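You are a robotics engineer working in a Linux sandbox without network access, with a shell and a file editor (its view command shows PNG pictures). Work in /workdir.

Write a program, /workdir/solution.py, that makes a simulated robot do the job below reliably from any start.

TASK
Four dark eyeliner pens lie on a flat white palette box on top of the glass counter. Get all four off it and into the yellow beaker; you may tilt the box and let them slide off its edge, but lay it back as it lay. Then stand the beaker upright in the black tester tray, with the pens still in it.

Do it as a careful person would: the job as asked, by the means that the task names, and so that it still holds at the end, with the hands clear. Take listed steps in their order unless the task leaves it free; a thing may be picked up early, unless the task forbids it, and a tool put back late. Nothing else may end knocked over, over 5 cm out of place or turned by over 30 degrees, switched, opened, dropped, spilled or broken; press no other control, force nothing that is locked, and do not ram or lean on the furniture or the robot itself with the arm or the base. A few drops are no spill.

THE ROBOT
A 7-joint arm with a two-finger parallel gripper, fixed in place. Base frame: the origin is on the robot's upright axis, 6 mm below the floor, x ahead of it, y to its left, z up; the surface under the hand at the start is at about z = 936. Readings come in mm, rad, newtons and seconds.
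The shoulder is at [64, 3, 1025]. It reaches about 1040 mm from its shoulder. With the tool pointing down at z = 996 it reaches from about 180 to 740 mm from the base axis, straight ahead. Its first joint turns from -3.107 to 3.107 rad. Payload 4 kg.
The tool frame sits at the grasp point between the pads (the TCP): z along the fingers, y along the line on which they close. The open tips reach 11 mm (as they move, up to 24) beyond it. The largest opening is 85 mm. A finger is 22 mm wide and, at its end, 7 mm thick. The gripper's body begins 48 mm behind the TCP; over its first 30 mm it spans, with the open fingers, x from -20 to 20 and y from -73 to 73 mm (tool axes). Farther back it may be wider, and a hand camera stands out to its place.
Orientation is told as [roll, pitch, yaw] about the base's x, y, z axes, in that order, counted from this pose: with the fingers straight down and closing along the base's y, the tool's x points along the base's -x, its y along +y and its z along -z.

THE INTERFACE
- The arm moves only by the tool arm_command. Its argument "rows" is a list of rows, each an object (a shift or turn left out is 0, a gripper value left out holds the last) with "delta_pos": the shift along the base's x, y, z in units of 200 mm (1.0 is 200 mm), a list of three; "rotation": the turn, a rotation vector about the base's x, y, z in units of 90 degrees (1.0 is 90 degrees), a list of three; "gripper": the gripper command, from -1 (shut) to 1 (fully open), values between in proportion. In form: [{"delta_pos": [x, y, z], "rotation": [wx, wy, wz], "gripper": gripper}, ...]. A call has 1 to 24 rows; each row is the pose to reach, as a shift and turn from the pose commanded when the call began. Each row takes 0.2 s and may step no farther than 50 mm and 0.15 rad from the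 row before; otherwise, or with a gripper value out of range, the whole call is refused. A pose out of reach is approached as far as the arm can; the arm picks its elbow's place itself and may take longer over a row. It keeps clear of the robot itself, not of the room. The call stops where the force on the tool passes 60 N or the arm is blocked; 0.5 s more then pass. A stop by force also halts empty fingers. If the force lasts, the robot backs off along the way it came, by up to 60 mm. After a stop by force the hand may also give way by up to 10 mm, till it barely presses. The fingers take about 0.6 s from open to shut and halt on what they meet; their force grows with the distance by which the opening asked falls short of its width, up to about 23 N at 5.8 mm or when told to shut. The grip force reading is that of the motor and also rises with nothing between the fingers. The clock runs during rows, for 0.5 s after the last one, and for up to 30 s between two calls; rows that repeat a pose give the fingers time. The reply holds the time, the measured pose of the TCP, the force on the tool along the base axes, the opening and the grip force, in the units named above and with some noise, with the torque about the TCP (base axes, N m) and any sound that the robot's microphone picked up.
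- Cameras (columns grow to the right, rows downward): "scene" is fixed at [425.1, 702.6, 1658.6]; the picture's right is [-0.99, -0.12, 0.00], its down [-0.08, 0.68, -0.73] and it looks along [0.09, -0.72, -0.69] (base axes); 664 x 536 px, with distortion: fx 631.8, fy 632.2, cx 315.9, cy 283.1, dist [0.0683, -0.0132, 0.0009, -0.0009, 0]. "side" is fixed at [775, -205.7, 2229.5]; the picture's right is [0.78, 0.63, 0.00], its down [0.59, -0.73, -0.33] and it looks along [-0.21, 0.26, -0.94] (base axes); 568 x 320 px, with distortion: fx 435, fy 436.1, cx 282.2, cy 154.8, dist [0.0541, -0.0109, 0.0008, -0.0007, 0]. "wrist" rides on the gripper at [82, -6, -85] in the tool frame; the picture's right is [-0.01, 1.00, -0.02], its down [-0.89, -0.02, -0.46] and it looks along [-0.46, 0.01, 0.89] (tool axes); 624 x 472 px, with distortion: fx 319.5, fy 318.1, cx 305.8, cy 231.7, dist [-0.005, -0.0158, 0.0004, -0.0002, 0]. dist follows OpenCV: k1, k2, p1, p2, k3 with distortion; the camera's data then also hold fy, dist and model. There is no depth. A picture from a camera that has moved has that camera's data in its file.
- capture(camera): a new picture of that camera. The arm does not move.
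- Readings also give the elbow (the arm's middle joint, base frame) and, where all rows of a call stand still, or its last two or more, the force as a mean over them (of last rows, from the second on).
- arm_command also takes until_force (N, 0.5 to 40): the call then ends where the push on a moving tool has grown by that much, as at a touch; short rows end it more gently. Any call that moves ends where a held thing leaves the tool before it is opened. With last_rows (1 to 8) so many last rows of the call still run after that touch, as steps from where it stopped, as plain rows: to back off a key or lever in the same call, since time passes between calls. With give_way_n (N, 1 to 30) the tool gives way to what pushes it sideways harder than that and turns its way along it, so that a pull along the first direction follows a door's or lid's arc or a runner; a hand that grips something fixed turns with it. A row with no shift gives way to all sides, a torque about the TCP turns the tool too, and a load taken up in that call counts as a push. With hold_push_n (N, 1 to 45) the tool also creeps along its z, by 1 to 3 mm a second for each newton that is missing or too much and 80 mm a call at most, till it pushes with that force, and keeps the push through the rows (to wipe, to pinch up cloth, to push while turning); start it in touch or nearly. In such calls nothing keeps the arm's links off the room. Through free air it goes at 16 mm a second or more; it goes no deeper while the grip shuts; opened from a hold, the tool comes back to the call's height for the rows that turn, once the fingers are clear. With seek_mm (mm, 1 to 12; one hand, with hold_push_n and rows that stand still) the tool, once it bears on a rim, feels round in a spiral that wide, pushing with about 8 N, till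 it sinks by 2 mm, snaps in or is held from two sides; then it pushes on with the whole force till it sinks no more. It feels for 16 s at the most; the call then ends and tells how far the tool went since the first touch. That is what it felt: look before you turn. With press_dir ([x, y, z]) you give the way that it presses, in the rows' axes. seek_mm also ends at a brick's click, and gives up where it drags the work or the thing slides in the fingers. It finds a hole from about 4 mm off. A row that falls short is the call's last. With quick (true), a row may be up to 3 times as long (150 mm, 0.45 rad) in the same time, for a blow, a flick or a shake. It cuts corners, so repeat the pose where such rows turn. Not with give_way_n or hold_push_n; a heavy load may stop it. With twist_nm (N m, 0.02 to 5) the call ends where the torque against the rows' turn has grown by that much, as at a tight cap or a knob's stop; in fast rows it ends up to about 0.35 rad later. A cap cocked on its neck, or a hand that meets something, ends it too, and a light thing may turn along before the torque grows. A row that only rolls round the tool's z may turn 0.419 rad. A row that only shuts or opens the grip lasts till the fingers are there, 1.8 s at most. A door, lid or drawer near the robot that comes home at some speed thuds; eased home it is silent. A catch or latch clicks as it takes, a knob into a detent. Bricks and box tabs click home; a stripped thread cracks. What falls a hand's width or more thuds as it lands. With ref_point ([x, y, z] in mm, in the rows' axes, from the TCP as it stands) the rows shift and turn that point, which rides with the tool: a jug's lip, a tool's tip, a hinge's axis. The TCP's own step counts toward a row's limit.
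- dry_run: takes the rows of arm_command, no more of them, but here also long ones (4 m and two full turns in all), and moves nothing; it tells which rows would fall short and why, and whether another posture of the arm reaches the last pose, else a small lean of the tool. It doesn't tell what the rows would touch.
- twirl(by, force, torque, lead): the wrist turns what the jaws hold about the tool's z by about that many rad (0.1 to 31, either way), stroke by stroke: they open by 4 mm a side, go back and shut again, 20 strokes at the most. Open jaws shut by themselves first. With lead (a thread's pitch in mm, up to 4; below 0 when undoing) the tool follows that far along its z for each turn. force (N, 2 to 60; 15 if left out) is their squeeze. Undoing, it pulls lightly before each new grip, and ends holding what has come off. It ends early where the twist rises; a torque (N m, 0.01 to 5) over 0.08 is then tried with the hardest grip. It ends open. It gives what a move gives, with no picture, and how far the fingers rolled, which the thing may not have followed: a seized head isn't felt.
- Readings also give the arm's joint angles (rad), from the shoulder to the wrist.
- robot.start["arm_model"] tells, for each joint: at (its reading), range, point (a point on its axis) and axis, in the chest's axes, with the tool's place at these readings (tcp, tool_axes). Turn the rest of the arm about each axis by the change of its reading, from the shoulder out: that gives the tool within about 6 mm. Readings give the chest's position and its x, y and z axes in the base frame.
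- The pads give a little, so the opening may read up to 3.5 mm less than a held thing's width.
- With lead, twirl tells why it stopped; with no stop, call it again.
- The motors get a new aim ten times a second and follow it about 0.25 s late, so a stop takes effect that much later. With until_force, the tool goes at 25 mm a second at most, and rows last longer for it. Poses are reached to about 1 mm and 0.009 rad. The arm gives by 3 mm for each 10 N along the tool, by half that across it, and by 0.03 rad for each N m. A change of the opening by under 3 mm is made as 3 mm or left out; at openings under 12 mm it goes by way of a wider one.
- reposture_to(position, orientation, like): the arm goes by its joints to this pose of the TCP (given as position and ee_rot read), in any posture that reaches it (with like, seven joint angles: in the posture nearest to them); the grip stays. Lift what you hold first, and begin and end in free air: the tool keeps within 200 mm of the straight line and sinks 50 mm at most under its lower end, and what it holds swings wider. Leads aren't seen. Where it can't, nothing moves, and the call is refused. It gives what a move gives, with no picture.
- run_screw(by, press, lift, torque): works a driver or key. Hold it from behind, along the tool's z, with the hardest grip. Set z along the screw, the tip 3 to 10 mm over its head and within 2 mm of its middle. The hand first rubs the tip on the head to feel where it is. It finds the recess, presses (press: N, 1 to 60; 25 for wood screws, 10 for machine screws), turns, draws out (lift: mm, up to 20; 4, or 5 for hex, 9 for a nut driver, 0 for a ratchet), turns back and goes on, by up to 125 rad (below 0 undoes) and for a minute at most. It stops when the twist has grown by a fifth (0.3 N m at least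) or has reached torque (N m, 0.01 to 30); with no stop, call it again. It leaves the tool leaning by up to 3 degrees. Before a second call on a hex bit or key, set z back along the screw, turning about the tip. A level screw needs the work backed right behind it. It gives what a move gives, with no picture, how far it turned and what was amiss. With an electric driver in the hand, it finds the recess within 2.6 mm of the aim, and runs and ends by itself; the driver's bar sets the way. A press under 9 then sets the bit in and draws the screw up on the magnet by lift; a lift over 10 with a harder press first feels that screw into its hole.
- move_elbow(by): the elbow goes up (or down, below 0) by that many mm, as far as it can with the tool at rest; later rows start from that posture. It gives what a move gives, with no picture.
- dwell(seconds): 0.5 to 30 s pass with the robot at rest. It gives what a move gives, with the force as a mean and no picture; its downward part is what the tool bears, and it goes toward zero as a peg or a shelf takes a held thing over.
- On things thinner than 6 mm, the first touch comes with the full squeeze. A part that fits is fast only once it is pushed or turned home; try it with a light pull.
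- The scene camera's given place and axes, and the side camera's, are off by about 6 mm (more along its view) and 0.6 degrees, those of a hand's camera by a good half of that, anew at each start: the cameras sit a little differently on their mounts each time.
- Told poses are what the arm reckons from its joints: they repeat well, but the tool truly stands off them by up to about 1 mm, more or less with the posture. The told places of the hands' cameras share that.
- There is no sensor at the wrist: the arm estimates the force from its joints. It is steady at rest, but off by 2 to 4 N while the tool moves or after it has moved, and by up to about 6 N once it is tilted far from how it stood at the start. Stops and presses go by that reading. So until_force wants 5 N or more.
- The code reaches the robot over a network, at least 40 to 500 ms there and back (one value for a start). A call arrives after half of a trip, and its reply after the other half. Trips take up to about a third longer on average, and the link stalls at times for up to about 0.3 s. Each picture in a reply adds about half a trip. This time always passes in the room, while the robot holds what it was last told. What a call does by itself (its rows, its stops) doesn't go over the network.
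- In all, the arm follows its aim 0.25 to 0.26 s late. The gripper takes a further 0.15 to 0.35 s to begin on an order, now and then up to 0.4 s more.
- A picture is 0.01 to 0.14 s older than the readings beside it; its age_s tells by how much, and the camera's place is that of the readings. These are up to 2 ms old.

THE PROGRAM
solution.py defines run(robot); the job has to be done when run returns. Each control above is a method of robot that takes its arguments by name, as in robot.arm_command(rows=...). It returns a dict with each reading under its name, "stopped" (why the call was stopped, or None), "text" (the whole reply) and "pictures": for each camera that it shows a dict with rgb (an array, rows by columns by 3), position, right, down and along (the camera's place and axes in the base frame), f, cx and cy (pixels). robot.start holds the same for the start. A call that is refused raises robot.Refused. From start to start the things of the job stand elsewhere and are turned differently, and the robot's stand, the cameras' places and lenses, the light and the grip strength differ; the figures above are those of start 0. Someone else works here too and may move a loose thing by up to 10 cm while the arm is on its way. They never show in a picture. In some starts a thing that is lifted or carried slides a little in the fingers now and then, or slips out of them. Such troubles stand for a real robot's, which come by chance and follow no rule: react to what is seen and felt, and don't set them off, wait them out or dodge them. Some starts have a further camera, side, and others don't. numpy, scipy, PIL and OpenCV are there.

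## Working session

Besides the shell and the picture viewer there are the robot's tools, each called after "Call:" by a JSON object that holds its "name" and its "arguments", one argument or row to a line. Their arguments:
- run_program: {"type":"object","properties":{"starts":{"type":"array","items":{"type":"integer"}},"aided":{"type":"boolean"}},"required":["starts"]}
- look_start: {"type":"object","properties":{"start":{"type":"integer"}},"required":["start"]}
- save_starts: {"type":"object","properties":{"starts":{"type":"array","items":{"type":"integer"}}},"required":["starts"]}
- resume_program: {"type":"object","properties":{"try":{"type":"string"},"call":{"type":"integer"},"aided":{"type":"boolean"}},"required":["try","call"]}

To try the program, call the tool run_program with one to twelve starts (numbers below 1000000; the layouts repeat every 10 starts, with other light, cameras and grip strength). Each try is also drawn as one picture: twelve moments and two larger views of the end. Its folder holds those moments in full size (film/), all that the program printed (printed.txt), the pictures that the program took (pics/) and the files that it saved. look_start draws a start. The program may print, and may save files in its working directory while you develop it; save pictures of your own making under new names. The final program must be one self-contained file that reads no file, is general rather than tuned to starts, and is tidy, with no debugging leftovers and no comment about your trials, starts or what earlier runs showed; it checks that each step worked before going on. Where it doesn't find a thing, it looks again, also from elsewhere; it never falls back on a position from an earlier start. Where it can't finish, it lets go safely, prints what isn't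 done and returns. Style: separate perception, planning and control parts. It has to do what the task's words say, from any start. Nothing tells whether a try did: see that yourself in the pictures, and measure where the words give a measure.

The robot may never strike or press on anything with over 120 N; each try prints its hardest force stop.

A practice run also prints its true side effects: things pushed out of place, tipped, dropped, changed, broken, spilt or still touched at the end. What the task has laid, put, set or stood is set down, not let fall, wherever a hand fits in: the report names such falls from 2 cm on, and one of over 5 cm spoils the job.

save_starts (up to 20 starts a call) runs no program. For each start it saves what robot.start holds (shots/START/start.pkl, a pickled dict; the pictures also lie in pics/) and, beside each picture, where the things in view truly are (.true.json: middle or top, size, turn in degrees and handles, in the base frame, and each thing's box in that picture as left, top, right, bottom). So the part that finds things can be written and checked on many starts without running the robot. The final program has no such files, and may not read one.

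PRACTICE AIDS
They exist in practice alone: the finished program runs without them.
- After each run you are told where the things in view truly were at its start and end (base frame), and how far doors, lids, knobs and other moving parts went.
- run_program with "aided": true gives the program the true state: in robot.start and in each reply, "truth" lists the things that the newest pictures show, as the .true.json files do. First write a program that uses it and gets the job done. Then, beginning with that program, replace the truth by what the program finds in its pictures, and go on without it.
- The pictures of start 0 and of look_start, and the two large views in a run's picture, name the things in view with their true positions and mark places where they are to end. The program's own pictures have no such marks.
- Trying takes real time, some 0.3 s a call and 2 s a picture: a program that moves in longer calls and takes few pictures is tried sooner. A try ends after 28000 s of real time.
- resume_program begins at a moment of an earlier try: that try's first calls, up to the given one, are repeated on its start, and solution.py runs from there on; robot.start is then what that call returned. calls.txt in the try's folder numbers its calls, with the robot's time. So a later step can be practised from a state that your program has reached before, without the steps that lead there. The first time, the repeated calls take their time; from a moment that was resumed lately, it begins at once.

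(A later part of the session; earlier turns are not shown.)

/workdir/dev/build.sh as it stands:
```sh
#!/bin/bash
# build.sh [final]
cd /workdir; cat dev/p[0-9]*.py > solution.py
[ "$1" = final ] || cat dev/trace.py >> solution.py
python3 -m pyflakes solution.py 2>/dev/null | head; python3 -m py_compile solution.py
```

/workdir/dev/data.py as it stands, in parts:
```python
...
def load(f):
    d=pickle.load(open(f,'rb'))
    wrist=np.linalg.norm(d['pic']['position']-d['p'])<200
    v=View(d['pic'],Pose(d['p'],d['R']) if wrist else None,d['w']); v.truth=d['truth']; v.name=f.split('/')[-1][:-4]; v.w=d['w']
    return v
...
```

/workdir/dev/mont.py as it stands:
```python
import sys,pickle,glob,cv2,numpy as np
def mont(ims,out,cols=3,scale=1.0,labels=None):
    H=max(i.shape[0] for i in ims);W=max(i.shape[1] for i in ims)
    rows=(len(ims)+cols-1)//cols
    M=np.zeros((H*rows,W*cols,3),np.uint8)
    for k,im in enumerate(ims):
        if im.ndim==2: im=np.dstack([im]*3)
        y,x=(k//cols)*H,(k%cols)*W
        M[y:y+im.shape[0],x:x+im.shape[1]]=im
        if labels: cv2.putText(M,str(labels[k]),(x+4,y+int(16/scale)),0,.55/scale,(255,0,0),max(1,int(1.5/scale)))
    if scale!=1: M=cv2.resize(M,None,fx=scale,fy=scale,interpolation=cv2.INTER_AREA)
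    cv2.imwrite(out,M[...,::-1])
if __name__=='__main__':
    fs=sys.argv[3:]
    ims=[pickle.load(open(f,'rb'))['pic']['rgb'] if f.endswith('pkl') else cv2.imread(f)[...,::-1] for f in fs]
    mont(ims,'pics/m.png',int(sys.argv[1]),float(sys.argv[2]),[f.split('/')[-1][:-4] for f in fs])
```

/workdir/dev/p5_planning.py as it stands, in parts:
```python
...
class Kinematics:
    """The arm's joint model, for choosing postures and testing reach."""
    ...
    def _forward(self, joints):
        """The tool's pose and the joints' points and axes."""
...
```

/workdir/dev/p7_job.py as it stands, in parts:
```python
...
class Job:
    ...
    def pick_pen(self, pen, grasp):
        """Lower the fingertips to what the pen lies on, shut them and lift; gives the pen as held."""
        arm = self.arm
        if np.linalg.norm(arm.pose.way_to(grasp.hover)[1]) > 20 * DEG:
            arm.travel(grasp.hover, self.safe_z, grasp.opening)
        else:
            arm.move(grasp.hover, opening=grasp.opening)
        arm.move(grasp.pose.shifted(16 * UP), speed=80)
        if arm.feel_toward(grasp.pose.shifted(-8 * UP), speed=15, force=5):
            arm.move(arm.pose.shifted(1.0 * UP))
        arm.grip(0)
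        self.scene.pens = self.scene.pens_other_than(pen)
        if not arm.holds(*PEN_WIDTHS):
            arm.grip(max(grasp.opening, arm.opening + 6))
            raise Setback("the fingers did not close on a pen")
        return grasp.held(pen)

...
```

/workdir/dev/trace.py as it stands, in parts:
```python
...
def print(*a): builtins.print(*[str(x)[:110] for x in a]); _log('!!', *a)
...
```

```bash
cd /workdir; grep -v "^#[0-9]* t" runs/006_start1/log.txt | grep -v "look c\|= find_beaker" | cut -c1-260 | head -70; grep -c look runs/006_start1/log.txt
```

```text
 = spot_beaker Beaker[702.3 318.1 936. ]h94.0r38.5
 = estimate_mounting_error [-2.1 -2.  -1.6  0.  -0.   0. ]
 = fit_beaker Beaker[699.1 325.1 924.5]h94.3r39.9
 = find_tray Tray[650.1  29.1 952.5]s0.81
 = pens_in [Pen[465.9 229.  942.5 543.2 138.5 942.5]L119s0.82, Pen[438.4 205.7 942.5 515.7 115.4 942.5]L119s0.81, Pen[492.7 251.9 942.5 569.5 162.  942.5]L118s0.80, Pen[411.7 181.4 942.5 487.1  92.5 942.5]L117s0.76]
 = pens_in [Pen[411.4 183.2 942.5 488.3  91.6 942.5]L120s0.81, Pen[438.5 206.3 942.5 515.7 115.2 942.5]L119s0.80, Pen[492.8 252.5 942.5 571.4 162.6 942.5]L119s0.80, Pen[465.3 229.3 942.5 544.1 138.8 942.5]L120s0.75]
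 = locate_pen Pen[492.9 252.1 945.5 569.  161.7 948.4]L118s0.79
 = locate_pen Pen[466.1 229.1 945.8 541.5 139.7 948.7]L117s0.72
 = aim_at_pen [Pen[492.9 252.1 945.5 569.  161.7 948.4]L118s0.79, Grasp(Pose[497.7 246.4 966.6]w-76 o30 e0 i14 p30)]
 = feel True [0.3 0.  8.2]
 = pick_pen Pen[-17.1   0.   14.5  86.8   0.   71.1]L118s0.00
 = find_held_pen Pen[-17.    0.   14.2  85.6   0.   73. ]L118s0.97
 = fit_beaker Beaker[701.7 327.6 924.5]h94.3r39.9
 = feel False [ 0.9 -0.7 -0.2]
 = fit_beaker Beaker[699.8 326.1 924.5]h94.3r39.9
 = lower_pen True
 = fit_beaker Beaker[699.  325.  924.5]h94.3r39.9
 = covered 73
 = pens_in [Pen[412.  183.2 942.5 488.8  91.8 942.5]L119s0.80, Pen[466.2 229.1 942.5 543.8 139.1 942.5]L119s0.79, Pen[439.2 206.5 942.5 516.3 115.2 942.5]L119s0.77]
 = locate_pen Pen[465.8 229.2 943.4 543.7 138.  944.3]L120s0.79
 = locate_pen Pen[439.1 205.6 947.  515.1 115.1 946.4]L118s0.78
 = aim_at_pen [Pen[465.8 229.2 943.4 543.7 138.  944.3]L120s0.79, Grasp(Pose[470.6 223.5 964.3]w-75 o30 e0 i14 p30)]
 = feel True [ 0.2  0.4 10.7]
 = pick_pen Pen[-17.    0.   14.3  87.4   0.   73.5]L120s0.00
 = find_held_pen Pen[-16.1   0.   14.4  86.7   0.   76.2]L120s0.97
 = fit_beaker Beaker[701.3 327.6 924.5]h94.3r39.9
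 = feel False [-0.1 -0.4 -0.4]
 = fit_beaker Beaker[700.2 325.9 924.5]h94.3r39.9
 = lower_pen True
 = fit_beaker Beaker[699.1 324.5 924.5]h94.3r39.9
 = covered 113
 = pens_in [Pen[411.6 182.7 942.5 488.8  91.2 942.5]L120s0.81, Pen[438.8 205.5 942.5 516.3 114.9 942.5]L119s0.78]
 = locate_pen Pen[411.3 182.9 944.3 488.6  90.8 943.6]L120s0.81
 = locate_pen Pen[438.1 206.7 941.7 517.2 114.2 943.6]L122s0.73
 = aim_at_pen [Pen[438.1 206.7 941.7 517.2 114.2 943.6]L122s0.73, Grasp(Pose[443.  201.  962.7]w-74 o30 e0 i14 p30)]
 = feel True [ 0.3  0.1 12.9]
 = pick_pen Pen[-17.    0.   14.4  89.4   0.   73.6]L122s0.00
 = find_held_pen Pen[-16.1   0.   14.   86.5   0.   79.4]L122s0.88
 = fit_beaker Beaker[701.2 327.4 924.5]h94.3r39.9
 = feel False [-0.3 -0.9  0.5]
 = fit_beaker Beaker[700.3 325.6 924.5]h94.3r39.9
 = lower_pen True
 = fit_beaker Beaker[699.1 324.9 924.5]h94.3r39.9
 = covered 193
 = pens_in [Pen[411.3 183.2 942.5 489.6  92.5 942.5]L120s0.81]
 = locate_pen Pen[411.4 183.7 942.8 488.8  91.1 946.4]L121s0.79
 = aim_at_pen [Pen[411.4 183.7 942.8 488.8  91.1 946.4]L121s0.79, Grasp(Pose[416.2 177.9 964. ]w-73 o30 e0 i14 p30)]
 = feel True [-0.1  0.6 12.1]
!! Setback: the fingers did not close on a pen
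 = fit_beaker Beaker[699.4 324.8 924.5]h94.3r39.9
 = covered 191
 = pens_in [Pen[482.8 248.8 942.5 563.3 162.2 942.5]L118s0.78]
 = pens_in [Pen[482.6 248.7 942.5 563.  162.1 942.5]L118s0.78]
 = locate_pen Pen[482.6 249.  943.  561.5 161.8 945.7]L118s0.76
 = aim_at_pen [Pen[482.6 249.  943.  561.5 161.8 945.7]L118s0.76, Grasp(Pose[487.7 243.4 964.1]w-74 o30 e0 i14 p30)]
 = feel True [-0.3 -0.1 10.7]
 = pick_pen Pen[-17.1  -0.   14.5  86.1  -0.   71. ]L118s0.00
 = find_held_pen Pen[-16.6  -0.   14.6  86.1  -0.   72.1]L118s0.97
 = fit_beaker Beaker[700.9 327.1 924.5]h94.3r39.9
 = feel False [ 0.2 -0.4 -0.6]
 = fit_beaker Beaker[700.4 325.8 924.5]h94.3r39.9
 = lower_pen True
 = fit_beaker Beaker[699.2 324.8 924.5]h94.3r39.9
 = covered 236
 = find_tray Tray[649.6  27.5 952.5]s0.82
 = check_beaker_in_tray False
 = fit_beaker Beaker[698.8 324.9 924.5]h94.3r39.9
 = covered 231
 = find_tray Tray[655.   24.6 952.5]s0.80
 = find_tray Tray[686.5   0.8 952.5]s0.63
40
```

View /workdir/runs/006_start1/film.png

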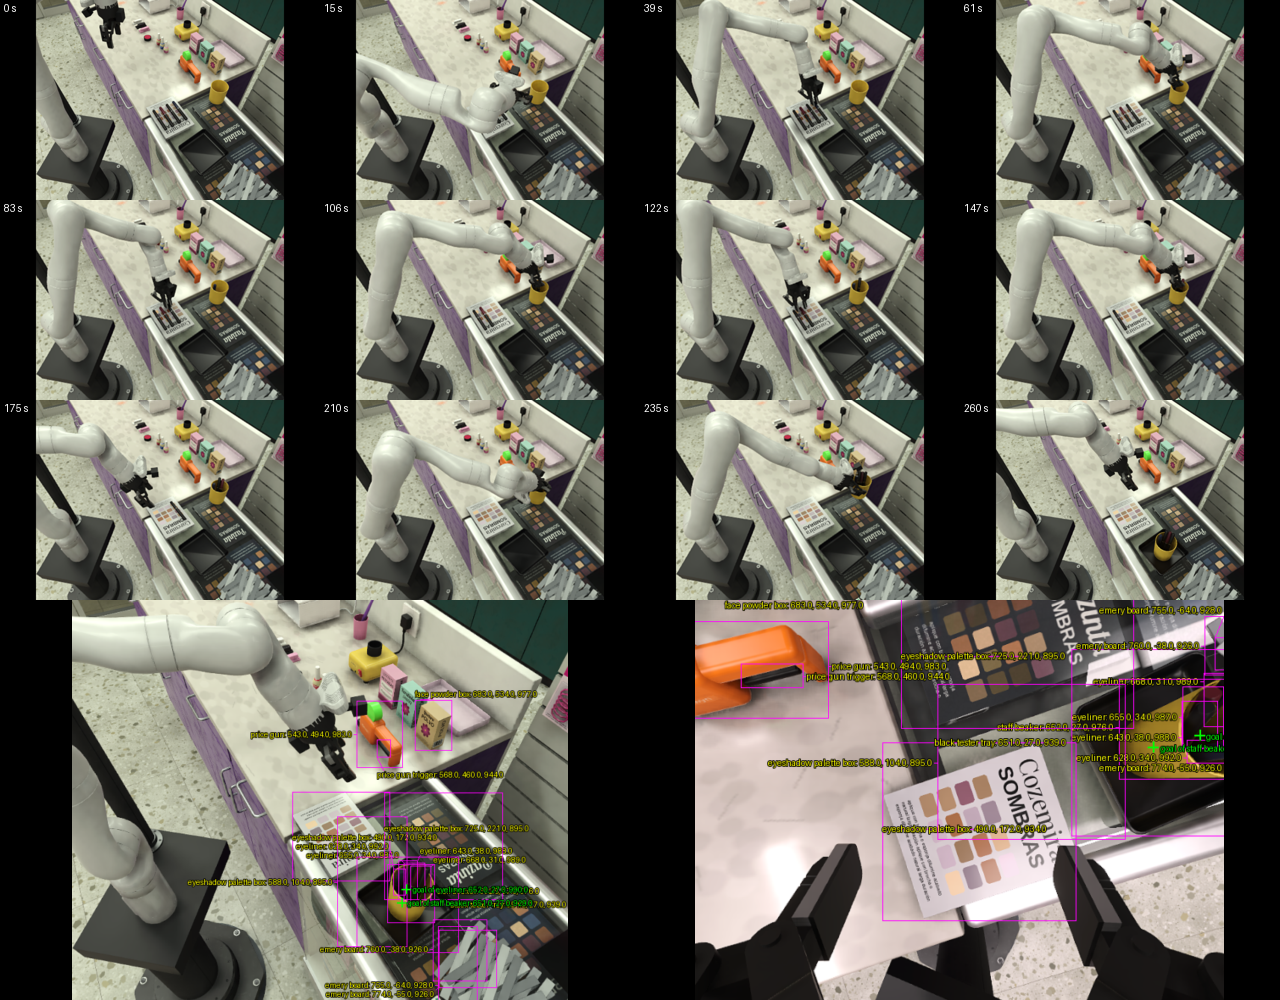

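```bash
cd /workdir; grep "^#[0-9]* t" runs/006_start1/log.txt | sed 's/F \[.*\] w/w/' | cut -c1-130 | (head -22; echo; tail -18)
```

```text
#0 t0.0 Pose[ 243.1  286.7 1248.7]w130 q [ 1.   0.1  0.   1.1 -0.   1.9  2.1] w 85.2  
#3 t7.8 Pose[ 515.6  237.6 1225.9]w-0 q [ 0.5  0.1  0.   1.3  0.   1.2 -0.1] w 85.2  
#5 t10.5 Pose[ 498.8  345.4 1161.9]w-61 q [ 1.3  0.5  0.3  1.3  0.8  1.4 -1.6] w 85.2  
#7 t15.2 Pose[ 579.6  150.  1161.7]w60 q [-0.6  0.4 -0.6  1.4 -0.7  1.2  1.6] w 85.2  
#9 t18.0 Pose[ 690.3  318.3 1111.9]w-0 q [ 0.7  0.5  0.4  1.3 -0.3  0.7  0.1] w 85.2  
#11 t24.6 Pose[ 445.4  174.9 1096.6]w-71 q [ 1.5  0.3  1.   1.6  0.2  1.3 -1.5] w 85.2  
#13 t28.0 Pose[ 498.8  253.3 1083.7]w-76 q [ 1.3  0.6  0.9  1.3  0.1  1.4 -1.4] w 85.2  
#14 t29.2 Pose[ 497.4  252.8 1022.4]w-76 q [ 1.4  0.6  0.9  1.4  0.   1.2 -1.4] w 85.2  
#16 t32.6 Pose[ 497.9  246.4 1011.9]w-76 q [ 1.4  0.6  0.9  1.4  0.   1.2 -1.4] w 30.0  
#17 t33.8 Pose[497.9 246.5 982.4]w-76 q [ 1.4  0.7  0.9  1.5  0.   1.1 -1.5] w 30.0  
#18 t36.1 Pose[498.  246.4 966.8]w-76 q [ 1.4  0.7  0.9  1.5  0.   1.1 -1.5] w 30.0 stopped in row 8: the force on the tool change
#19 t37.1 Pose[498.2 246.7 968.3]w-76 q [ 1.3  0.7  0.9  1.5  0.   1.1 -1.5] w 30.0  
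#20 t39.0 Pose[498.4 246.4 968. ]w-76 q [ 1.3  0.7  0.9  1.5  0.   1.1 -1.5] w 12.8  
#21 t40.4 Pose[ 498.4  246.8 1008.3]w-76 q [ 1.4  0.6  0.9  1.5  0.   1.2 -1.4] w 12.8  
#22 t41.6 Pose[ 498.1  245.8 1064.5]w-76 q [ 1.3  0.6  0.9  1.3  0.1  1.3 -1.4] w 12.8  
#23 t45.7 Pose[ 647.   251.7 1153.4]w-146 q [ 0.6  0.4  0.8  1.5 -1.3  1.1 -1.6] w 12.8  
#25 t48.0 Pose[ 674.7  319.1 1161.6]w-150 q [ 0.7  0.5  0.7  1.4 -1.2  1.  -1.8] w 12.8  
#26 t53.2 Pose[ 676.3  318.1 1045.4]w-150 q [ 0.7  0.6  0.7  1.6 -1.5  0.9 -1.4] w 12.8  
#28 t55.1 Pose[ 676.4  318.  1045.9]w-150 q [ 0.6  0.6  0.7  1.6 -1.5  0.9 -1.4] w 24.0  
#29 t56.8 Pose[ 657.8  291.8 1094.9]w-149 q [ 0.6  0.5  0.7  1.6 -1.4  1.  -1.5] w 24.0  
#30 t61.5 Pose[ 682.   319.7 1098.2]w-23 q [ 0.8  0.5  0.7  1.4 -0.7  0.7  0. ] w 85.2  
#31 t62.9 Pose[ 687.4  323.8 1100.1]w-1 q [ 0.9  0.5  0.6  1.3 -0.5  0.7  0.3] w 85.2  

7  0.4  0.2  1.9  0.4 -0.1 -0.5] w 85.2  
#125 t231.0 Pose[695.3 323.4 985.3]w-0 q [ 0.7  0.6  0.2  1.8  0.4 -0.2 -0.5] w 85.2  
#127 t232.9 Pose[696.2 323.7 985.3]w-0 q [ 0.7  0.6  0.2  1.8  0.4 -0.2 -0.5] w 74.8  
#128 t234.5 Pose[ 696.   324.  1026.1]w-0 q [ 0.6  0.5  0.1  1.7  0.4 -0.  -0.5] w 74.8  
#129 t238.6 Pose[ 646.8   27.8 1025.9]w0 q [ 0.3  0.3  0.3  2.1  0.5 -0.2 -0.5] w 74.8  
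#131 t242.6 Pose[646.4  26.8 988.6]w0 q [ 0.4  0.4  0.4  2.2  0.4 -0.4 -0.5] w 74.4 stopped in row 14: the force on the tool chang
#132 t243.6 Pose[646.1  26.8 990.1]w0 q [ 0.4  0.4  0.4  2.2  0.4 -0.4 -0.5] w 74.4  
#133 t245.2 Pose[646.5  26.8 990. ]w0 q [ 0.4  0.4  0.4  2.2  0.4 -0.4 -0.5] w 85.2  
#134 t246.5 Pose[646.5  26.8 990. ]w0 q [ 0.4  0.4  0.4  2.2  0.4 -0.4 -0.5] w 85.2  
#135 t248.9 Pose[ 572.2   24.  1040.8]w0 q [ 0.5  0.1  0.5  2.3  0.3 -0.2 -0.3] w 85.2  
#136 t250.1 Pose[ 572.5   23.6 1085. ]w0 q [ 0.5 -0.   0.5  2.2  0.3 -0.  -0.3] w 85.2  
#137 t251.6 Pose[ 638.3   31.3 1103.7]w-0 q [ 0.4  0.2  0.4  1.7 -0.1  0.6  0.1] w 85.2  
#138 t253.4 Pose[ 637.9   31.8 1103.7]w-1 q [ 0.1  0.2  0.   1.7  0.   0.5 -0. ] w 85.2  
#140 t255.0 Pose[ 616.8   29.8 1144.5]w-0 q [ 0.1  0.2  0.   1.4  0.   1.  -0. ] w 85.2  
#142 t257.5 Pose[ 489.7  198.1 1154.7]w-0 q [ 0.3  0.  -0.2  1.6  0.1  1.  -0.1] w 85.2  
#144 t260.3 Pose[ 490.1  197.7 1154.5]w-0 q [ 0.3  0.  -0.2  1.6  0.   1.  -0.1] w 85.2  
```

```bash
cd /workdir; sed -i 's/grasp.pose.shifted(16 \* UP), speed=80/grasp.pose.shifted(22 * UP), speed=80/' dev/p7_job.py; dev/build.sh
cat > dev/summ.py <<'EOF'
import sys,re
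for d in sys.argv[1:]:
    L=open(d+'/log.txt').read().split('\n'); out=[]
    for i,l in enumerate(L):
        if l.startswith(' = fit_beaker') and not out and 'None' not in l: out.append(re.sub(' +',' ',l.split('Beaker')[1]))
        if l.startswith(' = feel'): out.append(l.split()[2][0]+l.strip(' ]').split()[-1].strip('['))
        if l.startswith(' = aim'): 
            g=l.split('Grasp')[1].split(']w')[1][:-2].split(' ',1)[1]; out.append('|'+('' if g=='o30 e0 i14 p30' else g))
        if l.startswith(' = covered'): out.append('c'+l.split()[-1])
        if l.startswith(' = rim_off'): out.append('rim%.1f'%float(l.split()[-1]))
        if l.startswith('!!') and 'Done' not in l: out.append('{'+[x for x in L[:i] if x[0]=='#'][-1].split()[0]+l[11:45]+'}')
        if 'heard' in l or 'out of reach' in l: out.append('<'+l.split()[0]+l[l.rfind('{'):][:24]+'>')
        if 'None' in l and 'find_tray' not in l: out.append('<'+l[3:]+'>')
    print(d.split('start')[1],' '.join(out))
EOF
```

```text
(no output)
```

Call:
{"name": "run_program", "arguments": {
  "starts": [100,101,102,103,104,105,106,107,108,109]
}}

```text
start 100: the program ran to its end; ended at 227 s after 130 calls; force stops 0; side effects: none; picture: runs/007_start100/film.png
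truly, at the start (base frame, mm): eyeliner middle [424.0, 133.0, 959.0], turned -142.0 degrees; staff beaker middle [714.0, 255.0, 983.0], turned -30.0 degrees; eyeliner middle [451.0, 154.0, 959.0], turned -142.0 degrees; eyeliner middle [477.0, 175.0, 958.0], turned -142.0 degrees; eyeliner middle [504.0, 196.0, 958.0], turned -142.0 degrees; tester tray top [609.0, 19.0, 940.0], turned -128.0 degrees; price gun middle [518.0, 391.0, 994.0], turned -84.0 degrees; price gun trigger middle [522.0, 349.0, 955.0], turned to -0.0 degrees (shut 0.0, open 16.0); eyeshadow palette box middle [465.0, 164.0, 945.0], turned -142.0 degrees; separated polish bottle middle [384.0, 635.0, 974.0], turned -52.0 degrees; brush drawer middle [328.0, 418.0, 806.0], slid to 0.0 (shut 0.0, open 304.0); eyeshadow palette box middle [563.0, 88.0, 907.0], turned -142.0 degrees
truly, at the end (base frame, mm): eyeliner middle [628.0, 30.0, 1001.0], turned 100.0 degrees; staff beaker middle [612.0, 19.0, 986.0], turned -47.0 degrees; eyeliner middle [595.0, 14.0, 999.0], turned 104.0 degrees; eyeliner middle [617.0, 18.0, 996.0], turned 158.0 degrees; eyeliner middle [616.0, 38.0, 999.0], turned 76.0 degrees; tester tray top [609.0, 19.0, 940.0], turned -128.0 degrees; eyeshadow palette box middle [465.0, 164.0, 945.0], turned -142.0 degrees; price gun trigger middle [522.0, 349.0, 955.0], turned to -0.0 degrees (shut 0.0, open 16.0); price gun middle [518.0, 391.0, 994.0], turned -84.0 degrees; eyeshadow palette box middle [563.0, 88.0, 907.0], turned -142.0 degrees; black tester tray middle [609.0, 19.0, 950.0], turned -128.0 degrees; eyeshadow palette box middle [704.0, 200.0, 907.0], turned -142.0 degrees; emery board middle [718.0, -51.0, 938.0], turned -135.0 degrees; emery board middle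 [725.0, -84.0, 940.0], turned -114.0 degrees; face powder box middle [686.0, 515.0, 986.0], turned -49.0 degrees; emery board middle [748.0, -62.0, 938.0], turned -138.0 degrees
truly, parts that move: price gun trigger turns from 0 (shut) to 16 (open) degrees: -0 at the start, -0 to -0 on the way, -0 at the end; brush drawer slides from 0 (shut) to 304 (open) mm: 0 at the start, 0 to 0 on the way, 0 at the end
Done: the pens are in the beaker, and the beaker stands in the tray.

start 101: the program ran to its end; ended at 273 s after 128 calls; force stops 0; side effects: none; picture: runs/007_start101/film.png
truly, at the start (base frame, mm): eyeliner middle [450.0, 137.0, 949.0], turned -139.0 degrees; staff beaker middle [700.0, 325.0, 973.0], turned 165.0 degrees; eyeliner middle [477.0, 160.0, 948.0], turned -139.0 degrees; eyeliner middle [504.0, 184.0, 948.0], turned -139.0 degrees; eyeliner middle [531.0, 207.0, 947.0], turned -139.0 degrees; tester tray top [651.0, 27.0, 929.0], turned -133.0 degrees; eyeshadow palette box middle [490.0, 172.0, 934.0], turned -139.0 degrees; price gun middle [543.0, 494.0, 983.0], turned -54.0 degrees
truly, at the end (base frame, mm): eyeliner middle [650.0, 27.0, 989.0], turned 104.0 degrees; staff beaker middle [652.0, 29.0, 976.0], turned 147.0 degrees; eyeliner middle [660.0, 17.0, 991.0], turned 110.0 degrees; eyeliner middle [633.0, 41.0, 991.0], turned 74.0 degrees; eyeliner middle [660.0, 37.0, 987.0], turned 92.0 degrees; eyeshadow palette box middle [490.0, 172.0, 934.0], turned -139.0 degrees; eyeshadow palette box middle [588.0, 104.0, 895.0], turned -139.0 degrees; black tester tray middle [651.0, 27.0, 939.0], turned -133.0 degrees; eyeshadow palette box middle [725.0, 221.0, 895.0], turned -139.0 degrees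; price gun trigger middle [568.0, 460.0, 944.0], turned to -0.0 degrees (shut 0.0, open 16.0); price gun middle [543.0, 494.0, 983.0], turned -54.0 degrees
truly, parts that move: price gun trigger turns from 0 (shut) to 16 (open) degrees: -0 at the start, -0 to -0 on the way, -0 at the end; brush drawer slides from 0 (shut) to 304 (open) mm: 0 at the start, 0 to 0 on the way, 0 at the end
Done: the pens are in the beaker, and the beaker stands in the tray.

start 102: the program ran to its end; ended at 243 s after 129 calls; force stops 0; side effects: none; picture: runs/007_start102/film.png
truly, at the start (base frame, mm): eyeliner middle [394.0, 262.0, 947.0], turned -128.0 degrees; staff beaker middle [662.0, 408.0, 970.0], turned -71.0 degrees; eyeliner middle [417.0, 290.0, 946.0], turned -128.0 degrees; eyeliner middle [439.0, 319.0, 946.0], turned -128.0 degrees; eyeliner middle [461.0, 347.0, 945.0], turned -128.0 degrees; tester tray top [591.0, 207.0, 927.0], turned -117.0 degrees; eyeshadow palette box middle [423.0, 308.0, 932.0], turned -128.0 degrees; price gun middle [401.0, 561.0, 981.0], turned -61.0 degrees; price gun trigger middle [422.0, 524.0, 942.0], turned to -0.0 degrees (shut 0.0, open 16.0)
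truly, at the end (base frame, mm): eyeliner middle [598.0, 187.0, 985.0], turned 116.0 degrees; staff beaker middle [593.0, 207.0, 974.0], turned -84.0 degrees; eyeliner middle [599.0, 224.0, 983.0], turned 107.0 degrees; eyeliner middle [606.0, 212.0, 983.0], turned 124.0 degrees; eyeliner middle [595.0, 203.0, 980.0], turned -82.0 degrees; eyeshadow palette box middle [423.0, 308.0, 932.0], turned -128.0 degrees; eyeshadow palette box middle [532.0, 260.0, 894.0], turned -128.0 degrees; black tester tray middle [591.0, 207.0, 936.0], turned -117.0 degrees; price gun middle [401.0, 561.0, 981.0], turned -61.0 degrees; eyeshadow palette box middle [643.0, 402.0, 894.0], turned -128.0 degrees; emery board middle [716.0, 150.0, 924.0], turned -117.0 degrees; emery board middle [728.0, 128.0, 927.0], turned -101.0 degrees; emery board middle [745.0, 141.0, 924.0], turned -118.0 degrees; face powder box middle [550.0, 703.0, 976.0], turned -33.0 degrees; emery board middle [759.0, 142.0, 929.0], turned -128.0 degrees; emery board middle [749.0, 125.0, 927.0], turned -103.0 degrees
truly, parts that move: price gun trigger turns from 0 (shut) to 16 (open) degrees: -0 at the start, -0 to -0 on the way, -0 at the end; brush drawer slides from 0 (shut) to 304 (open) mm: 0 at the start, 0 to 0 on the way, 0 at the end
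Done: the pens are in the beaker, and the beaker stands in the tray.

start 103: the program ran to its end; ended at 249 s after 141 calls; force stops 0; side effects: none; picture: runs/007_start103/film.png
truly, at the start (base frame, mm): eyeliner middle [367.0, 155.0, 958.0], turned -133.0 degrees; staff beaker middle [681.0, 279.0, 980.0], turned 12.0 degrees; eyeliner middle [394.0, 183.0, 958.0], turned -133.0 degrees; eyeliner middle [420.0, 212.0, 957.0], turned -133.0 degrees; eyeliner middle [446.0, 240.0, 956.0], turned -133.0 degrees; tester tray top [574.0, 83.0, 937.0], turned -115.0 degrees; eyeshadow palette box middle [402.0, 201.0, 942.0], turned -133.0 degrees; eyeshadow palette box middle [503.0, 149.0, 904.0], turned -133.0 degrees; black tester tray middle [574.0, 83.0, 947.0], turned -115.0 degrees; eyeshadow palette box middle [625.0, 281.0, 903.0], turned -133.0 degrees; price gun trigger middle [406.0, 445.0, 952.0], turned to -0.0 degrees (shut 0.0, open 16.0); emery board middle [690.0, 27.0, 934.0], turned -120.0 degrees; price gun middle [383.0, 480.0, 991.0], turned -57.0 degrees; emery board middle [688.0, 3.0, 936.0], turned -105.0 degrees; emery board middle [706.0, 13.0, 934.0], turned -122.0 degrees; emery board middle [719.0, 13.0, 938.0], turned -133.0 degrees
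truly, at the end (base frame, mm): eyeliner middle [579.0, 75.0, 996.0], turned 114.0 degrees; staff beaker middle [575.0, 84.0, 984.0], turned 7.0 degrees; eyeliner middle [579.0, 93.0, 996.0], turned 122.0 degrees; eyeliner middle [592.0, 66.0, 999.0], turned 94.0 degrees; eyeliner middle [562.0, 73.0, 996.0], turned 134.0 degrees; eyeshadow palette box middle [402.0, 201.0, 942.0], turned -133.0 degrees; eyeshadow palette box middle [503.0, 149.0, 904.0], turned -133.0 degrees; black tester tray middle [574.0, 83.0, 947.0], turned -115.0 degrees; price gun trigger middle [406.0, 445.0, 952.0], turned to -0.0 degrees (shut 0.0, open 16.0); price gun middle [383.0, 480.0, 991.0], turned -57.0 degrees; eyeshadow palette box middle [625.0, 281.0, 903.0], turned -133.0 degrees; emery board middle [690.0, 27.0, 934.0], turned -120.0 degrees; wax strip carton middle [444.0, 145.0, 736.0], turned -45.0 degrees; emery board middle [688.0, 3.0, 936.0], turned -105.0 degrees
truly, parts that move: price gun trigger turns from 0 (shut) to 16 (open) degrees: -0 at the start, -0 to -0 on the way, -0 at the end; brush drawer slides from 0 (shut) to 304 (open) mm: 0 at the start, 0 to 0 on the way, 0 at the end
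Setback: the fingers did not close on a pen
Done: the pens are in the beaker, and the beaker stands in the tray.

start 104: the program ran to its end; ended at 251 s after 130 calls; force stops 0; side effects: none; picture: runs/007_start104/film.png
truly, at the start (base frame, mm): eyeliner middle [418.0, 116.0, 947.0], turned -141.0 degrees; staff beaker middle [748.0, 146.0, 968.0], turned 113.0 degrees; eyeliner middle [446.0, 139.0, 946.0], turned -141.0 degrees; eyeliner middle [474.0, 162.0, 946.0], turned -141.0 degrees; eyeliner middle [502.0, 185.0, 945.0], turned -141.0 degrees; tester tray top [618.0, 47.0, 927.0], turned -136.0 degrees; eyeshadow palette box middle [458.0, 153.0, 932.0], turned -141.0 degrees; eyeshadow palette box middle [549.0, 83.0, 893.0], turned -141.0 degrees
truly, at the end (base frame, mm): eyeliner middle [636.0, 47.0, 987.0], turned 97.0 degrees; staff beaker middle [617.0, 47.0, 972.0], turned 108.0 degrees; eyeliner middle [625.0, 54.0, 986.0], turned 98.0 degrees; eyeliner middle [615.0, 64.0, 988.0], turned 99.0 degrees; eyeliner middle [600.0, 56.0, 988.0], turned 103.0 degrees; eyeshadow palette box middle [458.0, 153.0, 932.0], turned -141.0 degrees; eyeshadow palette box middle [549.0, 83.0, 893.0], turned -141.0 degrees; black tester tray middle [618.0, 47.0, 937.0], turned -136.0 degrees; price gun trigger middle [520.0, 426.0, 942.0], turned to -0.0 degrees (shut 0.0, open 16.0); eyeshadow palette box middle [693.0, 197.0, 893.0], turned -141.0 degrees; price gun middle [502.0, 464.0, 981.0], turned -65.0 degrees; emery board middle [726.0, -25.0, 924.0], turned -127.0 degrees; emery board middle [716.0, -88.0, 926.0], turned -113.0 degrees
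truly, parts that move: price gun trigger turns from 0 (shut) to 16 (open) degrees: -0 at the start, -0 to -0 on the way, -0 at the end; brush drawer slides from 0 (shut) to 304 (open) mm: 0 at the start, 0 to 0 on the way, 0 at the end
Done: the pens are in the beaker, and the beaker stands in the tray.

start 105: the program ran to its end; ended at 337 s after 164 calls; force stops 0; side effects: none; picture: runs/007_start105/film.png
truly, at the start (base frame, mm): eyeliner middle [420.0, 134.0, 954.0], turned -141.0 degrees; staff beaker middle [730.0, 174.0, 979.0], turned 82.0 degrees; eyeliner middle [448.0, 157.0, 953.0], turned -141.0 degrees; eyeliner middle [477.0, 180.0, 953.0], turned -141.0 degrees; eyeliner middle [509.0, 206.0, 952.0], turned -141.0 degrees; tester tray top [606.0, 35.0, 934.0], turned -126.0 degrees; eyeshadow palette box middle [458.0, 174.0, 939.0], turned -141.0 degrees; eyeshadow palette box middle [552.0, 105.0, 901.0], turned -141.0 degrees; black tester tray middle [606.0, 35.0, 943.0], turned -126.0 degrees; emery board middle [687.0, -36.0, 931.0], turned 47.0 degrees
truly, at the end (base frame, mm): eyeliner middle [614.0, 28.0, 991.0], turned 74.0 degrees; staff beaker middle [607.0, 35.0, 983.0], turned 73.0 degrees; eyeliner middle [616.0, 42.0, 989.0], turned 128.0 degrees; eyeliner middle [599.0, 47.0, 988.0], turned 113.0 degrees; eyeliner middle [604.0, 36.0, 989.0], turned 142.0 degrees; tester tray top [606.0, 35.0, 934.0], turned -126.0 degrees; eyeshadow palette box middle [458.0, 175.0, 939.0], turned -141.0 degrees; eyeshadow palette box middle [552.0, 105.0, 901.0], turned -141.0 degrees; black tester tray middle [606.0, 35.0, 943.0], turned -126.0 degrees; eyeshadow palette box middle [692.0, 218.0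, 900.0], turned -141.0 degrees; price gun middle [450.0, 496.0, 988.0], turned -7.0 degrees; price gun trigger middle [493.0, 491.0, 949.0], turned to -0.0 degrees (shut 0.0, open 16.0); emery board middle [687.0, -36.0, 931.0], turned 47.0 degrees; emery board middle [717.0, -46.0, 931.0], turned -125.0 degrees; emery board middle [715.0, -66.0, 933.0], turned -113.0 degrees; face powder box middle [657.0, 528.0, 977.0], turned -19.0 degrees
truly, parts that move: price gun trigger turns from 0 (shut) to 16 (open) degrees: -0 at the start, -0 to -0 on the way, -0 at the end; brush drawer slides from 0 (shut) to 304 (open) mm: 0 at the start, 0 to 0 on the way, 0 at the end
Setback: the arm stopped (stopped in row 4: the held thing left the tool; the commanded pose is now the measur
Setback: a closer look did not show a pen that can be taken
Done: the pens are in the beaker, and the beaker stands in the tray.

start 106: the program ran to its end; ended at 274 s after 131 calls; force stops 0; side effects: none; picture: runs/007_start106/film.png
truly, at the start (base frame, mm): eyeliner middle [375.0, 187.0, 953.0], turned -132.0 degrees; staff beaker middle [632.0, 305.0, 976.0], turned 37.0 degrees; eyeliner middle [401.0, 216.0, 953.0], turned -132.0 degrees; eyeliner middle [426.0, 245.0, 952.0], turned -132.0 degrees; eyeliner middle [452.0, 274.0, 952.0], turned -132.0 degrees; tester tray top [582.0, 158.0, 932.0], turned -127.0 degrees; eyeshadow palette box middle [409.0, 234.0, 937.0], turned -132.0 degrees; eyeshadow palette box middle [510.0, 185.0, 899.0], turned -132.0 degrees; black tester tray middle [582.0, 158.0, 942.0], turned -127.0 degrees; price gun trigger middle [360.0, 486.0, 947.0], turned to -0.0 degrees (shut 0.0, open 16.0); price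 gun middle [368.0, 528.0, 986.0], turned -101.0 degrees; eyeshadow palette box middle [629.0, 320.0, 898.0], turned -132.0 degrees; emery board middle [675.0, 58.0, 929.0], turned -107.0 degrees; emery board middle [702.0, 82.0, 929.0], turned -107.0 degrees
truly, at the end (base frame, mm): eyeliner middle [598.0, 150.0, 995.0], turned 119.0 degrees; staff beaker middle [585.0, 158.0, 980.0], turned 26.0 degrees; eyeliner middle [575.0, 171.0, 992.0], turned 101.0 degrees; eyeliner middle [599.0, 166.0, 993.0], turned 120.0 degrees; eyeliner middle [589.0, 177.0, 993.0], turned 109.0 degrees; tester tray top [582.0, 158.0, 932.0], turned -127.0 degrees; eyeshadow palette box middle [409.0, 234.0, 937.0], turned -132.0 degrees; eyeshadow palette box middle [510.0, 185.0, 899.0], turned -132.0 degrees; black tester tray middle [582.0, 158.0, 942.0], turned -127.0 degrees; price gun trigger middle [360.0, 486.0, 947.0], turned to -0.0 degrees (shut 0.0, open 16.0); eyeshadow palette box middle [629.0, 320.0, 898.0], turned -132.0 degrees; price gun middle [368.0, 528.0, 986.0], turned -101.0 degrees; emery board middle [675.0, 58.0, 929.0], turned -107.0 degrees; wax strip carton middle [440.0, 167.0, 737.0], turned -42.0 degrees; emery board middle [702.0, 82.0, 929.0], turned -107.0 degrees; emery board middle [698.0, 44.0, 931.0], turned -104.0 degrees
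truly, parts that move: price gun trigger turns from 0 (shut) to 16 (open) degrees: -0 at the start, -0 to -0 on the way, -0 at the end; brush drawer slides from 0 (shut) to 304 (open) mm: 0 at the start, 0 to 0 on the way, 0 at the end
Done: the pens are in the beaker, and the beaker stands in the tray.

start 107: the program ran to its end; ended at 263 s after 144 calls; force stops 0; side effects: none; picture: runs/007_start107/film.png
truly, at the start (base frame, mm): eyeliner middle [397.0, 126.0, 958.0], turned -137.0 degrees; staff beaker middle [659.0, 226.0, 978.0], turned 28.0 degrees; eyeliner middle [422.0, 149.0, 957.0], turned -137.0 degrees; eyeliner middle [448.0, 172.0, 957.0], turned -137.0 degrees; eyeliner middle [473.0, 196.0, 956.0], turned -137.0 degrees; tester tray top [586.0, 41.0, 938.0], turned -133.0 degrees; eyeshadow palette box middle [435.0, 161.0, 943.0], turned -137.0 degrees; eyeshadow palette box middle [537.0, 93.0, 906.0], turned -137.0 degrees; black tester tray middle [586.0, 41.0, 948.0], turned -133.0 degrees; price gun trigger middle [469.0, 396.0, 953.0], turned to -0.0 degrees (shut 0.0, open 16.0); price gun middle [444.0, 431.0, 992.0], turned -54.0 degrees; eyeshadow palette box middle [670.0, 215.0, 905.0], turned -137.0 degrees
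truly, at the end (base frame, mm): eyeliner middle [594.0, 58.0, 998.0], turned 96.0 degrees; staff beaker middle [585.0, 40.0, 982.0], turned 13.0 degrees; eyeliner middle [591.0, 44.0, 994.0], turned 59.0 degrees; eyeliner middle [602.0, 32.0, 998.0], turned 107.0 degrees; eyeliner middle [588.0, 22.0, 999.0], turned 99.0 degrees; eyeshadow palette box middle [435.0, 161.0, 943.0], turned -137.0 degrees; eyeshadow palette box middle [537.0, 93.0, 906.0], turned -137.0 degrees; black tester tray middle [586.0, 41.0, 948.0], turned -133.0 degrees; price gun trigger middle [469.0, 396.0, 953.0], turned to -0.0 degrees (shut 0.0, open 16.0); price gun middle [444.0, 431.0, 992.0], turned -54.0 degrees; eyeshadow palette box middle [670.0, 215.0, 905.0], turned -137.0 degrees; emery board middle [714.0, -43.0, 935.0], turned -124.0 degrees
truly, parts that move: price gun trigger turns from 0 (shut) to 16 (open) degrees: -0 at the start, -0 to -0 on the way, -0 at the end; brush drawer slides from 0 (shut) to 304 (open) mm: 0 at the start, 0 to 0 on the way, 0 at the end
Setback: the fingers did not close on a pen
Done: the pens are in the beaker, and the beaker stands in the tray.

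start 108: the program ran to its end; ended at 265 s after 130 calls; force stops 0; side effects: none; picture: runs/007_start108/film.png
truly, at the start (base frame, mm): eyeliner middle [445.0, 194.0, 961.0], turned -138.0 degrees; staff beaker middle [759.0, 277.0, 988.0], turned 57.0 degrees; eyeliner middle [471.0, 218.0, 961.0], turned -138.0 degrees; eyeliner middle [497.0, 242.0, 960.0], turned -138.0 degrees; eyeliner middle [524.0, 266.0, 960.0], turned -138.0 degrees; tester tray top [656.0, 87.0, 942.0], turned -109.0 degrees; eyeshadow palette box middle [484.0, 231.0, 947.0], turned -138.0 degrees; black tester tray middle [656.0, 87.0, 952.0], turned -109.0 degrees; eyeshadow palette box middle [584.0, 164.0, 908.0], turned -138.0 degrees
truly, at the end (base frame, mm): eyeliner middle [665.0, 102.0, 1003.0], turned 101.0 degrees; staff beaker middle [657.0, 87.0, 992.0], turned 44.0 degrees; eyeliner middle [657.0, 80.0, 1002.0], turned 103.0 degrees; eyeliner middle [674.0, 74.0, 1004.0], turned 104.0 degrees; eyeliner middle [668.0, 89.0, 1002.0], turned 102.0 degrees; tester tray top [656.0, 87.0, 942.0], turned -109.0 degrees; eyeshadow palette box middle [484.0, 231.0, 947.0], turned -138.0 degrees; eyeshadow palette box middle [584.0, 164.0, 908.0], turned -138.0 degrees; black tester tray middle [656.0, 87.0, 952.0], turned -109.0 degrees; eyeshadow palette box middle [718.0, 285.0, 908.0], turned -138.0 degrees; price gun trigger middle [510.0, 521.0, 957.0], turned to -0.0 degrees (shut 0.0, open 16.0); emery board middle [760.0, 27.0, 939.0], turned -125.0 degrees; emery board middle [756.0, 1.0, 941.0], turned -110.0 degrees; price gun middle [504.0, 563.0, 996.0], turned -82.0 degrees
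truly, parts that move: price gun trigger turns from 0 (shut) to 16 (open) degrees: -0 at the start, -0 to -0 on the way, -0 at the end; brush drawer slides from 0 (shut) to 304 (open) mm: 0 at the start, 0 to 0 on the way, 0 at the end
Done: the pens are in the beaker, and the beaker stands in the tray.

start 109: the program ran to its end; ended at 283 s after 142 calls; force stops 0; side effects: none; picture: runs/007_start109/film.png
truly, at the start (base frame, mm): eyeliner middle [463.0, 142.0, 949.0], turned -137.0 degrees; staff beaker middle [815.0, 227.0, 969.0], turned 65.0 degrees; eyeliner middle [491.0, 168.0, 948.0], turned -137.0 degrees; eyeliner middle [519.0, 195.0, 948.0], turned -137.0 degrees; eyeliner middle [547.0, 221.0, 947.0], turned -137.0 degrees; tester tray top [682.0, 67.0, 928.0], turned -104.0 degrees; eyeshadow palette box middle [501.0, 186.0, 933.0], turned -137.0 degrees; eyeshadow palette box middle [597.0, 127.0, 895.0], turned -137.0 degrees; black tester tray middle [682.0, 67.0, 938.0], turned -104.0 degrees
truly, at the end (base frame, mm): eyeliner middle [671.0, 56.0, 988.0], turned 80.0 degrees; staff beaker middle [684.0, 65.0, 972.0], turned 46.0 degrees; eyeliner middle [491.0, 168.0, 948.0], turned -137.0 degrees; eyeliner middle [665.0, 73.0, 990.0], turned 86.0 degrees; eyeliner middle [681.0, 74.0, 986.0], turned 37.0 degrees; tester tray top [682.0, 67.0, 928.0], turned -104.0 degrees; eyeshadow palette box middle [501.0, 186.0, 933.0], turned -137.0 degrees; eyeshadow palette box middle [597.0, 127.0, 895.0], turned -137.0 degrees; black tester tray middle [682.0, 67.0, 938.0], turned -104.0 degrees; price gun middle [472.0, 436.0, 981.0], turned -1.0 degrees; price gun trigger middle [514.0, 435.0, 942.0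], turned to -0.0 degrees (shut 0.0, open 16.0); eyeshadow palette box middle [728.0, 251.0, 894.0], turned -137.0 degrees; emery board middle [777.0, -6.0, 925.0], turned -123.0 degrees; emery board middle [773.0, -31.0, 927.0], turned -109.0 degrees
truly, parts that move: price gun trigger turns from 0 (shut) to 16 (open) degrees: -0 at the start, -0 to -0 on the way, -0 at the end; brush drawer slides from 0 (shut) to 304 (open) mm: 0 at the start, 0 to 0 on the way, 0 at the end
Setback: no pen in view is within reach
Setback: no pen in view is within reach
Not done: only 3 of 4 pens are known to be in the beaker.
```

```bash
cd /workdir; python3 dev/summ.py runs/007*
```

```text
100 [713.1 254.2 937.2]h90.7r39.8 | T9.9 F1. c87 | T8.5 F0.5 c134 | T3.3 F0.5 c207 | T4.5 F0.1 c291 c294 F0.1 rim1.1 T8.7 c332
101 [696.4 324.1 927.3]h94.8r40.1 | T4.8 F-0. c103 | T6. F0.2 c140 | T6.9 F0.1 c198 | T4.3 F0.4 c222 c214 F0.1 rim0.0 T9.8 c235
102 [661.8 408.5 920. ]h96.2r40.3 | T7.3 F-0.2 c65 | T6.7 F0.2 c157 | T7.9 F0.5 c199 |o30 e1 i14 p30 T7.3 F-0.2 c252 c242 F1.2 rim3.3 T9.6 <#122{'out of reach, approach> c258
103 [680.6 280. 929.4]h97.7r39.1 | T6.8 F-0.1 c60 | T11.4 {#44 the fingers did not close on a pe} c59 | T7. F0.6 c138 | T8.3 F0.1 c190 | T5.2 F-0.2 c248 c244 F1.1 rim2.0 T12.3 c337
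104 [747.9 146.8 919.8]h92.6r36.5 | T8.7 F-1.2 c57 | T8.4 F0.2 c102 | T7.7 F0.4 c156 | T8.6 F-0.2 c185 c187 F-0.3 rim2.2 T9.8 c202
105 [729.7 174. 926. ]h101.0r39.6 | T7.1 F-0. c77 | T8.7 <#48{'heard': 'thud', 'stopp> {#48 the arm stopped (stopped in row 4} c75 | T6.7 F0.1 c108 |o24 e0 i14 p30 T6.6 F-0.4 c133 {#100 a closer look did not show a pen } c133 | T7.4 F-0. c189 c188 F2.1 rim2.7 T11. c205
106 [632.3 304.4 923.5]h99.3r40.7 | T5.3 F-0. c83 | T8.2 F0.8 c184 | T8.8 F-0. c265 | T7.2 F0.5 c316 c324 T2.1 rim2.8 T10.8 <#123{'out of reach, approach> c336
107 [658.9 226.5 930.7]h90.5r37.7 | T6.6 {#21 the fingers did not close on a pe} c0 | T7.5 F0.4 c78 | T5. F-0.2 c137 | T9.4 F-0. c217 | T8.5 F-0.3 c270 c276 F0.9 rim2.0 T9.7 c283
108 [759.5 276.3 934.3]h103.2r39.3 | T6.1 F-0.6 c98 | T6.9 F-0.2 c159 | T7.9 F0.1 c188 | T6.8 F-0.3 c243 c250 F0.6 rim0.3 T9.5 c263
109 [813.9 225.7 925.1]h88.1r35.4 | T8.1 F-1.7 c54 | T6.5 F0.6 c139 {#56 no pen in view is within reach} c137 | T5.1 F0.3 c177 {#98 no pen in view is within reach} c178 c170 F-0.2 rim1.4 T10.7 c184 {#142: only 3 of 4 pens are known to be}
```

```bash
cd /workdir
f(){ sed -n "/^#$2 /,/^#$3 /p" runs/007_start$1/log.txt | sed 's/F \[.*\] w/w/' | cut -c1-250; echo; }; f 102 121 125; f 105 46 49;  f 105 93 110 | grep -v "^#[0-9]* t"; grep "pens_in\|aim" runs/007_start102/log.txt | tail -3 | cut -c1-200
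cat > dev/t_ik.py <<'EOF'
exec(open('/workdir/dev/data.py').read())
np.set_printoptions(precision=2)
s=pickle.load(open('shots/9/start.pkl','rb')); K=Kinematics(s)
t,p,a=K._forward(np.zeros(7)); print(a.ravel(),t.axes.ravel())
EOF
python3 dev/t_ik.py; ls runs/007_start105/*.pkl | tr '\n' ' ' | sed 's/runs.007_start105.//g'
```

```text
#121 t228.6 Pose[ 518.5  180.3 1079.5]w0 q [ 0.6 -0.   0.1  2.3 -1.  -0.1  1. ] w 85.2  
#122 t229.5 Pose[ 523.2  181.1 1079.9]w0 q [ 0.5 -0.   0.1  2.2 -1.1 -0.1  1. ] w 85.2  {'out of reach, approached as far as the arm can': "row 1 (row 1: the arm can't take that pose from this posture; short by 7.0 mm and 0.035 rad)"}
#123 t235.6 Pose[ 580.3  206.3 1093.7]w-0 q [ 0.3  0.2 -0.1  1.8 -3.  -0.5  3. ] w 85.2  
#124 look c34 look_into_beaker wrist
 = fit_beaker Beaker[593.7 206.8 924. ]h96.2r40.3
 = find_beaker Beaker[593.7 206.8 924. ]h96.2r40.3
 = covered 258
#125 t237.2 Pose[ 560.5  196.  1134.5]w0 q [ 0.2  0.2 -0.2  1.5 -3.  -0.9  3. ] w 85.2  

#46 t95.4 Pose[ 447.3  216.8 1013.6]w-77 q [ 0.9  0.4  0.   1.6  0.5  1.3 -1.9] w 11.6  
#47 t96.8 Pose[ 447.4  217.1 1066.6]w-77 q [ 0.9  0.3  0.   1.5  0.5  1.4 -1.9] w 11.6  
#48 t98.4 Pose[ 485.1  198.  1081.4]w-89 q [ 0.8  0.2  0.1  1.6  0.4  1.2 -2. ] w 0.0 stopped in row 4: the held thing left the tool; the commanded pose is  {'heard': 'thud', 'stopped in row 4': 'the held thing left the tool; the commanded pose is no
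!! Setback: the arm stopped (stopped in row 4: the held thing left the tool; the commanded pose is now the measured one)
#49 t101.8 Pose[ 711.5  167.3 1100.3]w-0 q [ 0.1  0.5 -0.2  1.2  0.2  0.9 -0.1] w 85.3  

#95 look c24 look_into_beaker wrist
 = fit_beaker Beaker[730.  173.8 926. ]h101.0r39.6
 = find_beaker Beaker[730.  173.8 926. ]h101.0r39.6
 = covered 133
#97 look c25 aim_at_pen wrist
 = pens_in [Pen[664.2 -90.  944.  572.1 -17.8 944. ]L117s0.46]
#100 look c26 aim_at_pen wrist
!! Setback: a closer look did not show a pen that can be taken
#103 look c27 look_into_beaker wrist
 = fit_beaker Beaker[730.1 173.7 926. ]h101.0r39.6
 = find_beaker Beaker[730.1 173.7 926. ]h101.0r39.6
 = covered 133
#105 look c28 search_for_pens wrist
 = pens_in [Pen[471.3 257.8 944.  541.4 170.6 944. ]L112s0.43]
#107 look c29 search_for_pens wrist
 = pens_in []
#109 look c30 search_for_pens wrist
 = pens_in []

#82 look c22 aim_at_pen wrist
 = aim_at_pen [Pen[419.1 381.8 944.9 504.4 312.7 945.4]L110s0.62, Grasp(Pose[498.5 317.5 966.1]w108 o30 e1 i14 p30)]
 = pens_in []
[ 0.  0.  1. -0.  1.  0.  0. -0. -1. -0.  1. -0. -0. -0. -1. -0.  1. -0. -0. -0. -1.] [-1.  0.  0. -0. -1.  0.  0.  0.  1.]
c00_spot_beaker.pkl c01_spot_beaker.pkl c02_survey.pkl c03_survey.pkl c04_survey.pkl c05_survey.pkl c06_aim_at_pen.pkl c07_aim_at_pen.pkl c08_insert_pen.pkl c09_insert_pen.pkl c10_lower_pen.pkl c11_look_into_beaker.pkl c12_aim_at_pen.pkl c13_aim_at_pen.pkl c14_look_into_beaker.pkl c15_aim_at_pen.pkl c16_aim_at_pen.pkl c17_insert_pen.pkl c18_lower_pen.pkl c19_look_into_beaker.pkl c20_aim_at_pen.pkl c21_aim_at_pen.pkl c22_insert_pen.pkl c23_lower_pen.pkl c24_look_into_beaker.pkl c25_aim_at_pen.pkl c26_aim_at_pen.pkl c27_look_into_beaker.pkl c28_search_for_pens.pkl c29_search_for_pens.pkl c30_search_for_pens.pkl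 c31_search_for_pens.pkl c32_search_for_pens.pkl c33_aim_at_pen.pkl c34_aim_at_pen.pkl c35_insert_pen.pkl c36_lower_pen.pkl c37_look_into_beaker.pkl c38_check_beaker_in_tray.pkl c39_look_into_beaker.pkl c40_watch_tray.pkl c41_watch_tray.pkl c42_grasp_beaker.pkl c43_grasp_beaker.pkl c44_move_beaker.pkl c45_look_into_beaker.pkl c46_check_beaker_in_tray.pkl c47_check_counter.pkl 
```

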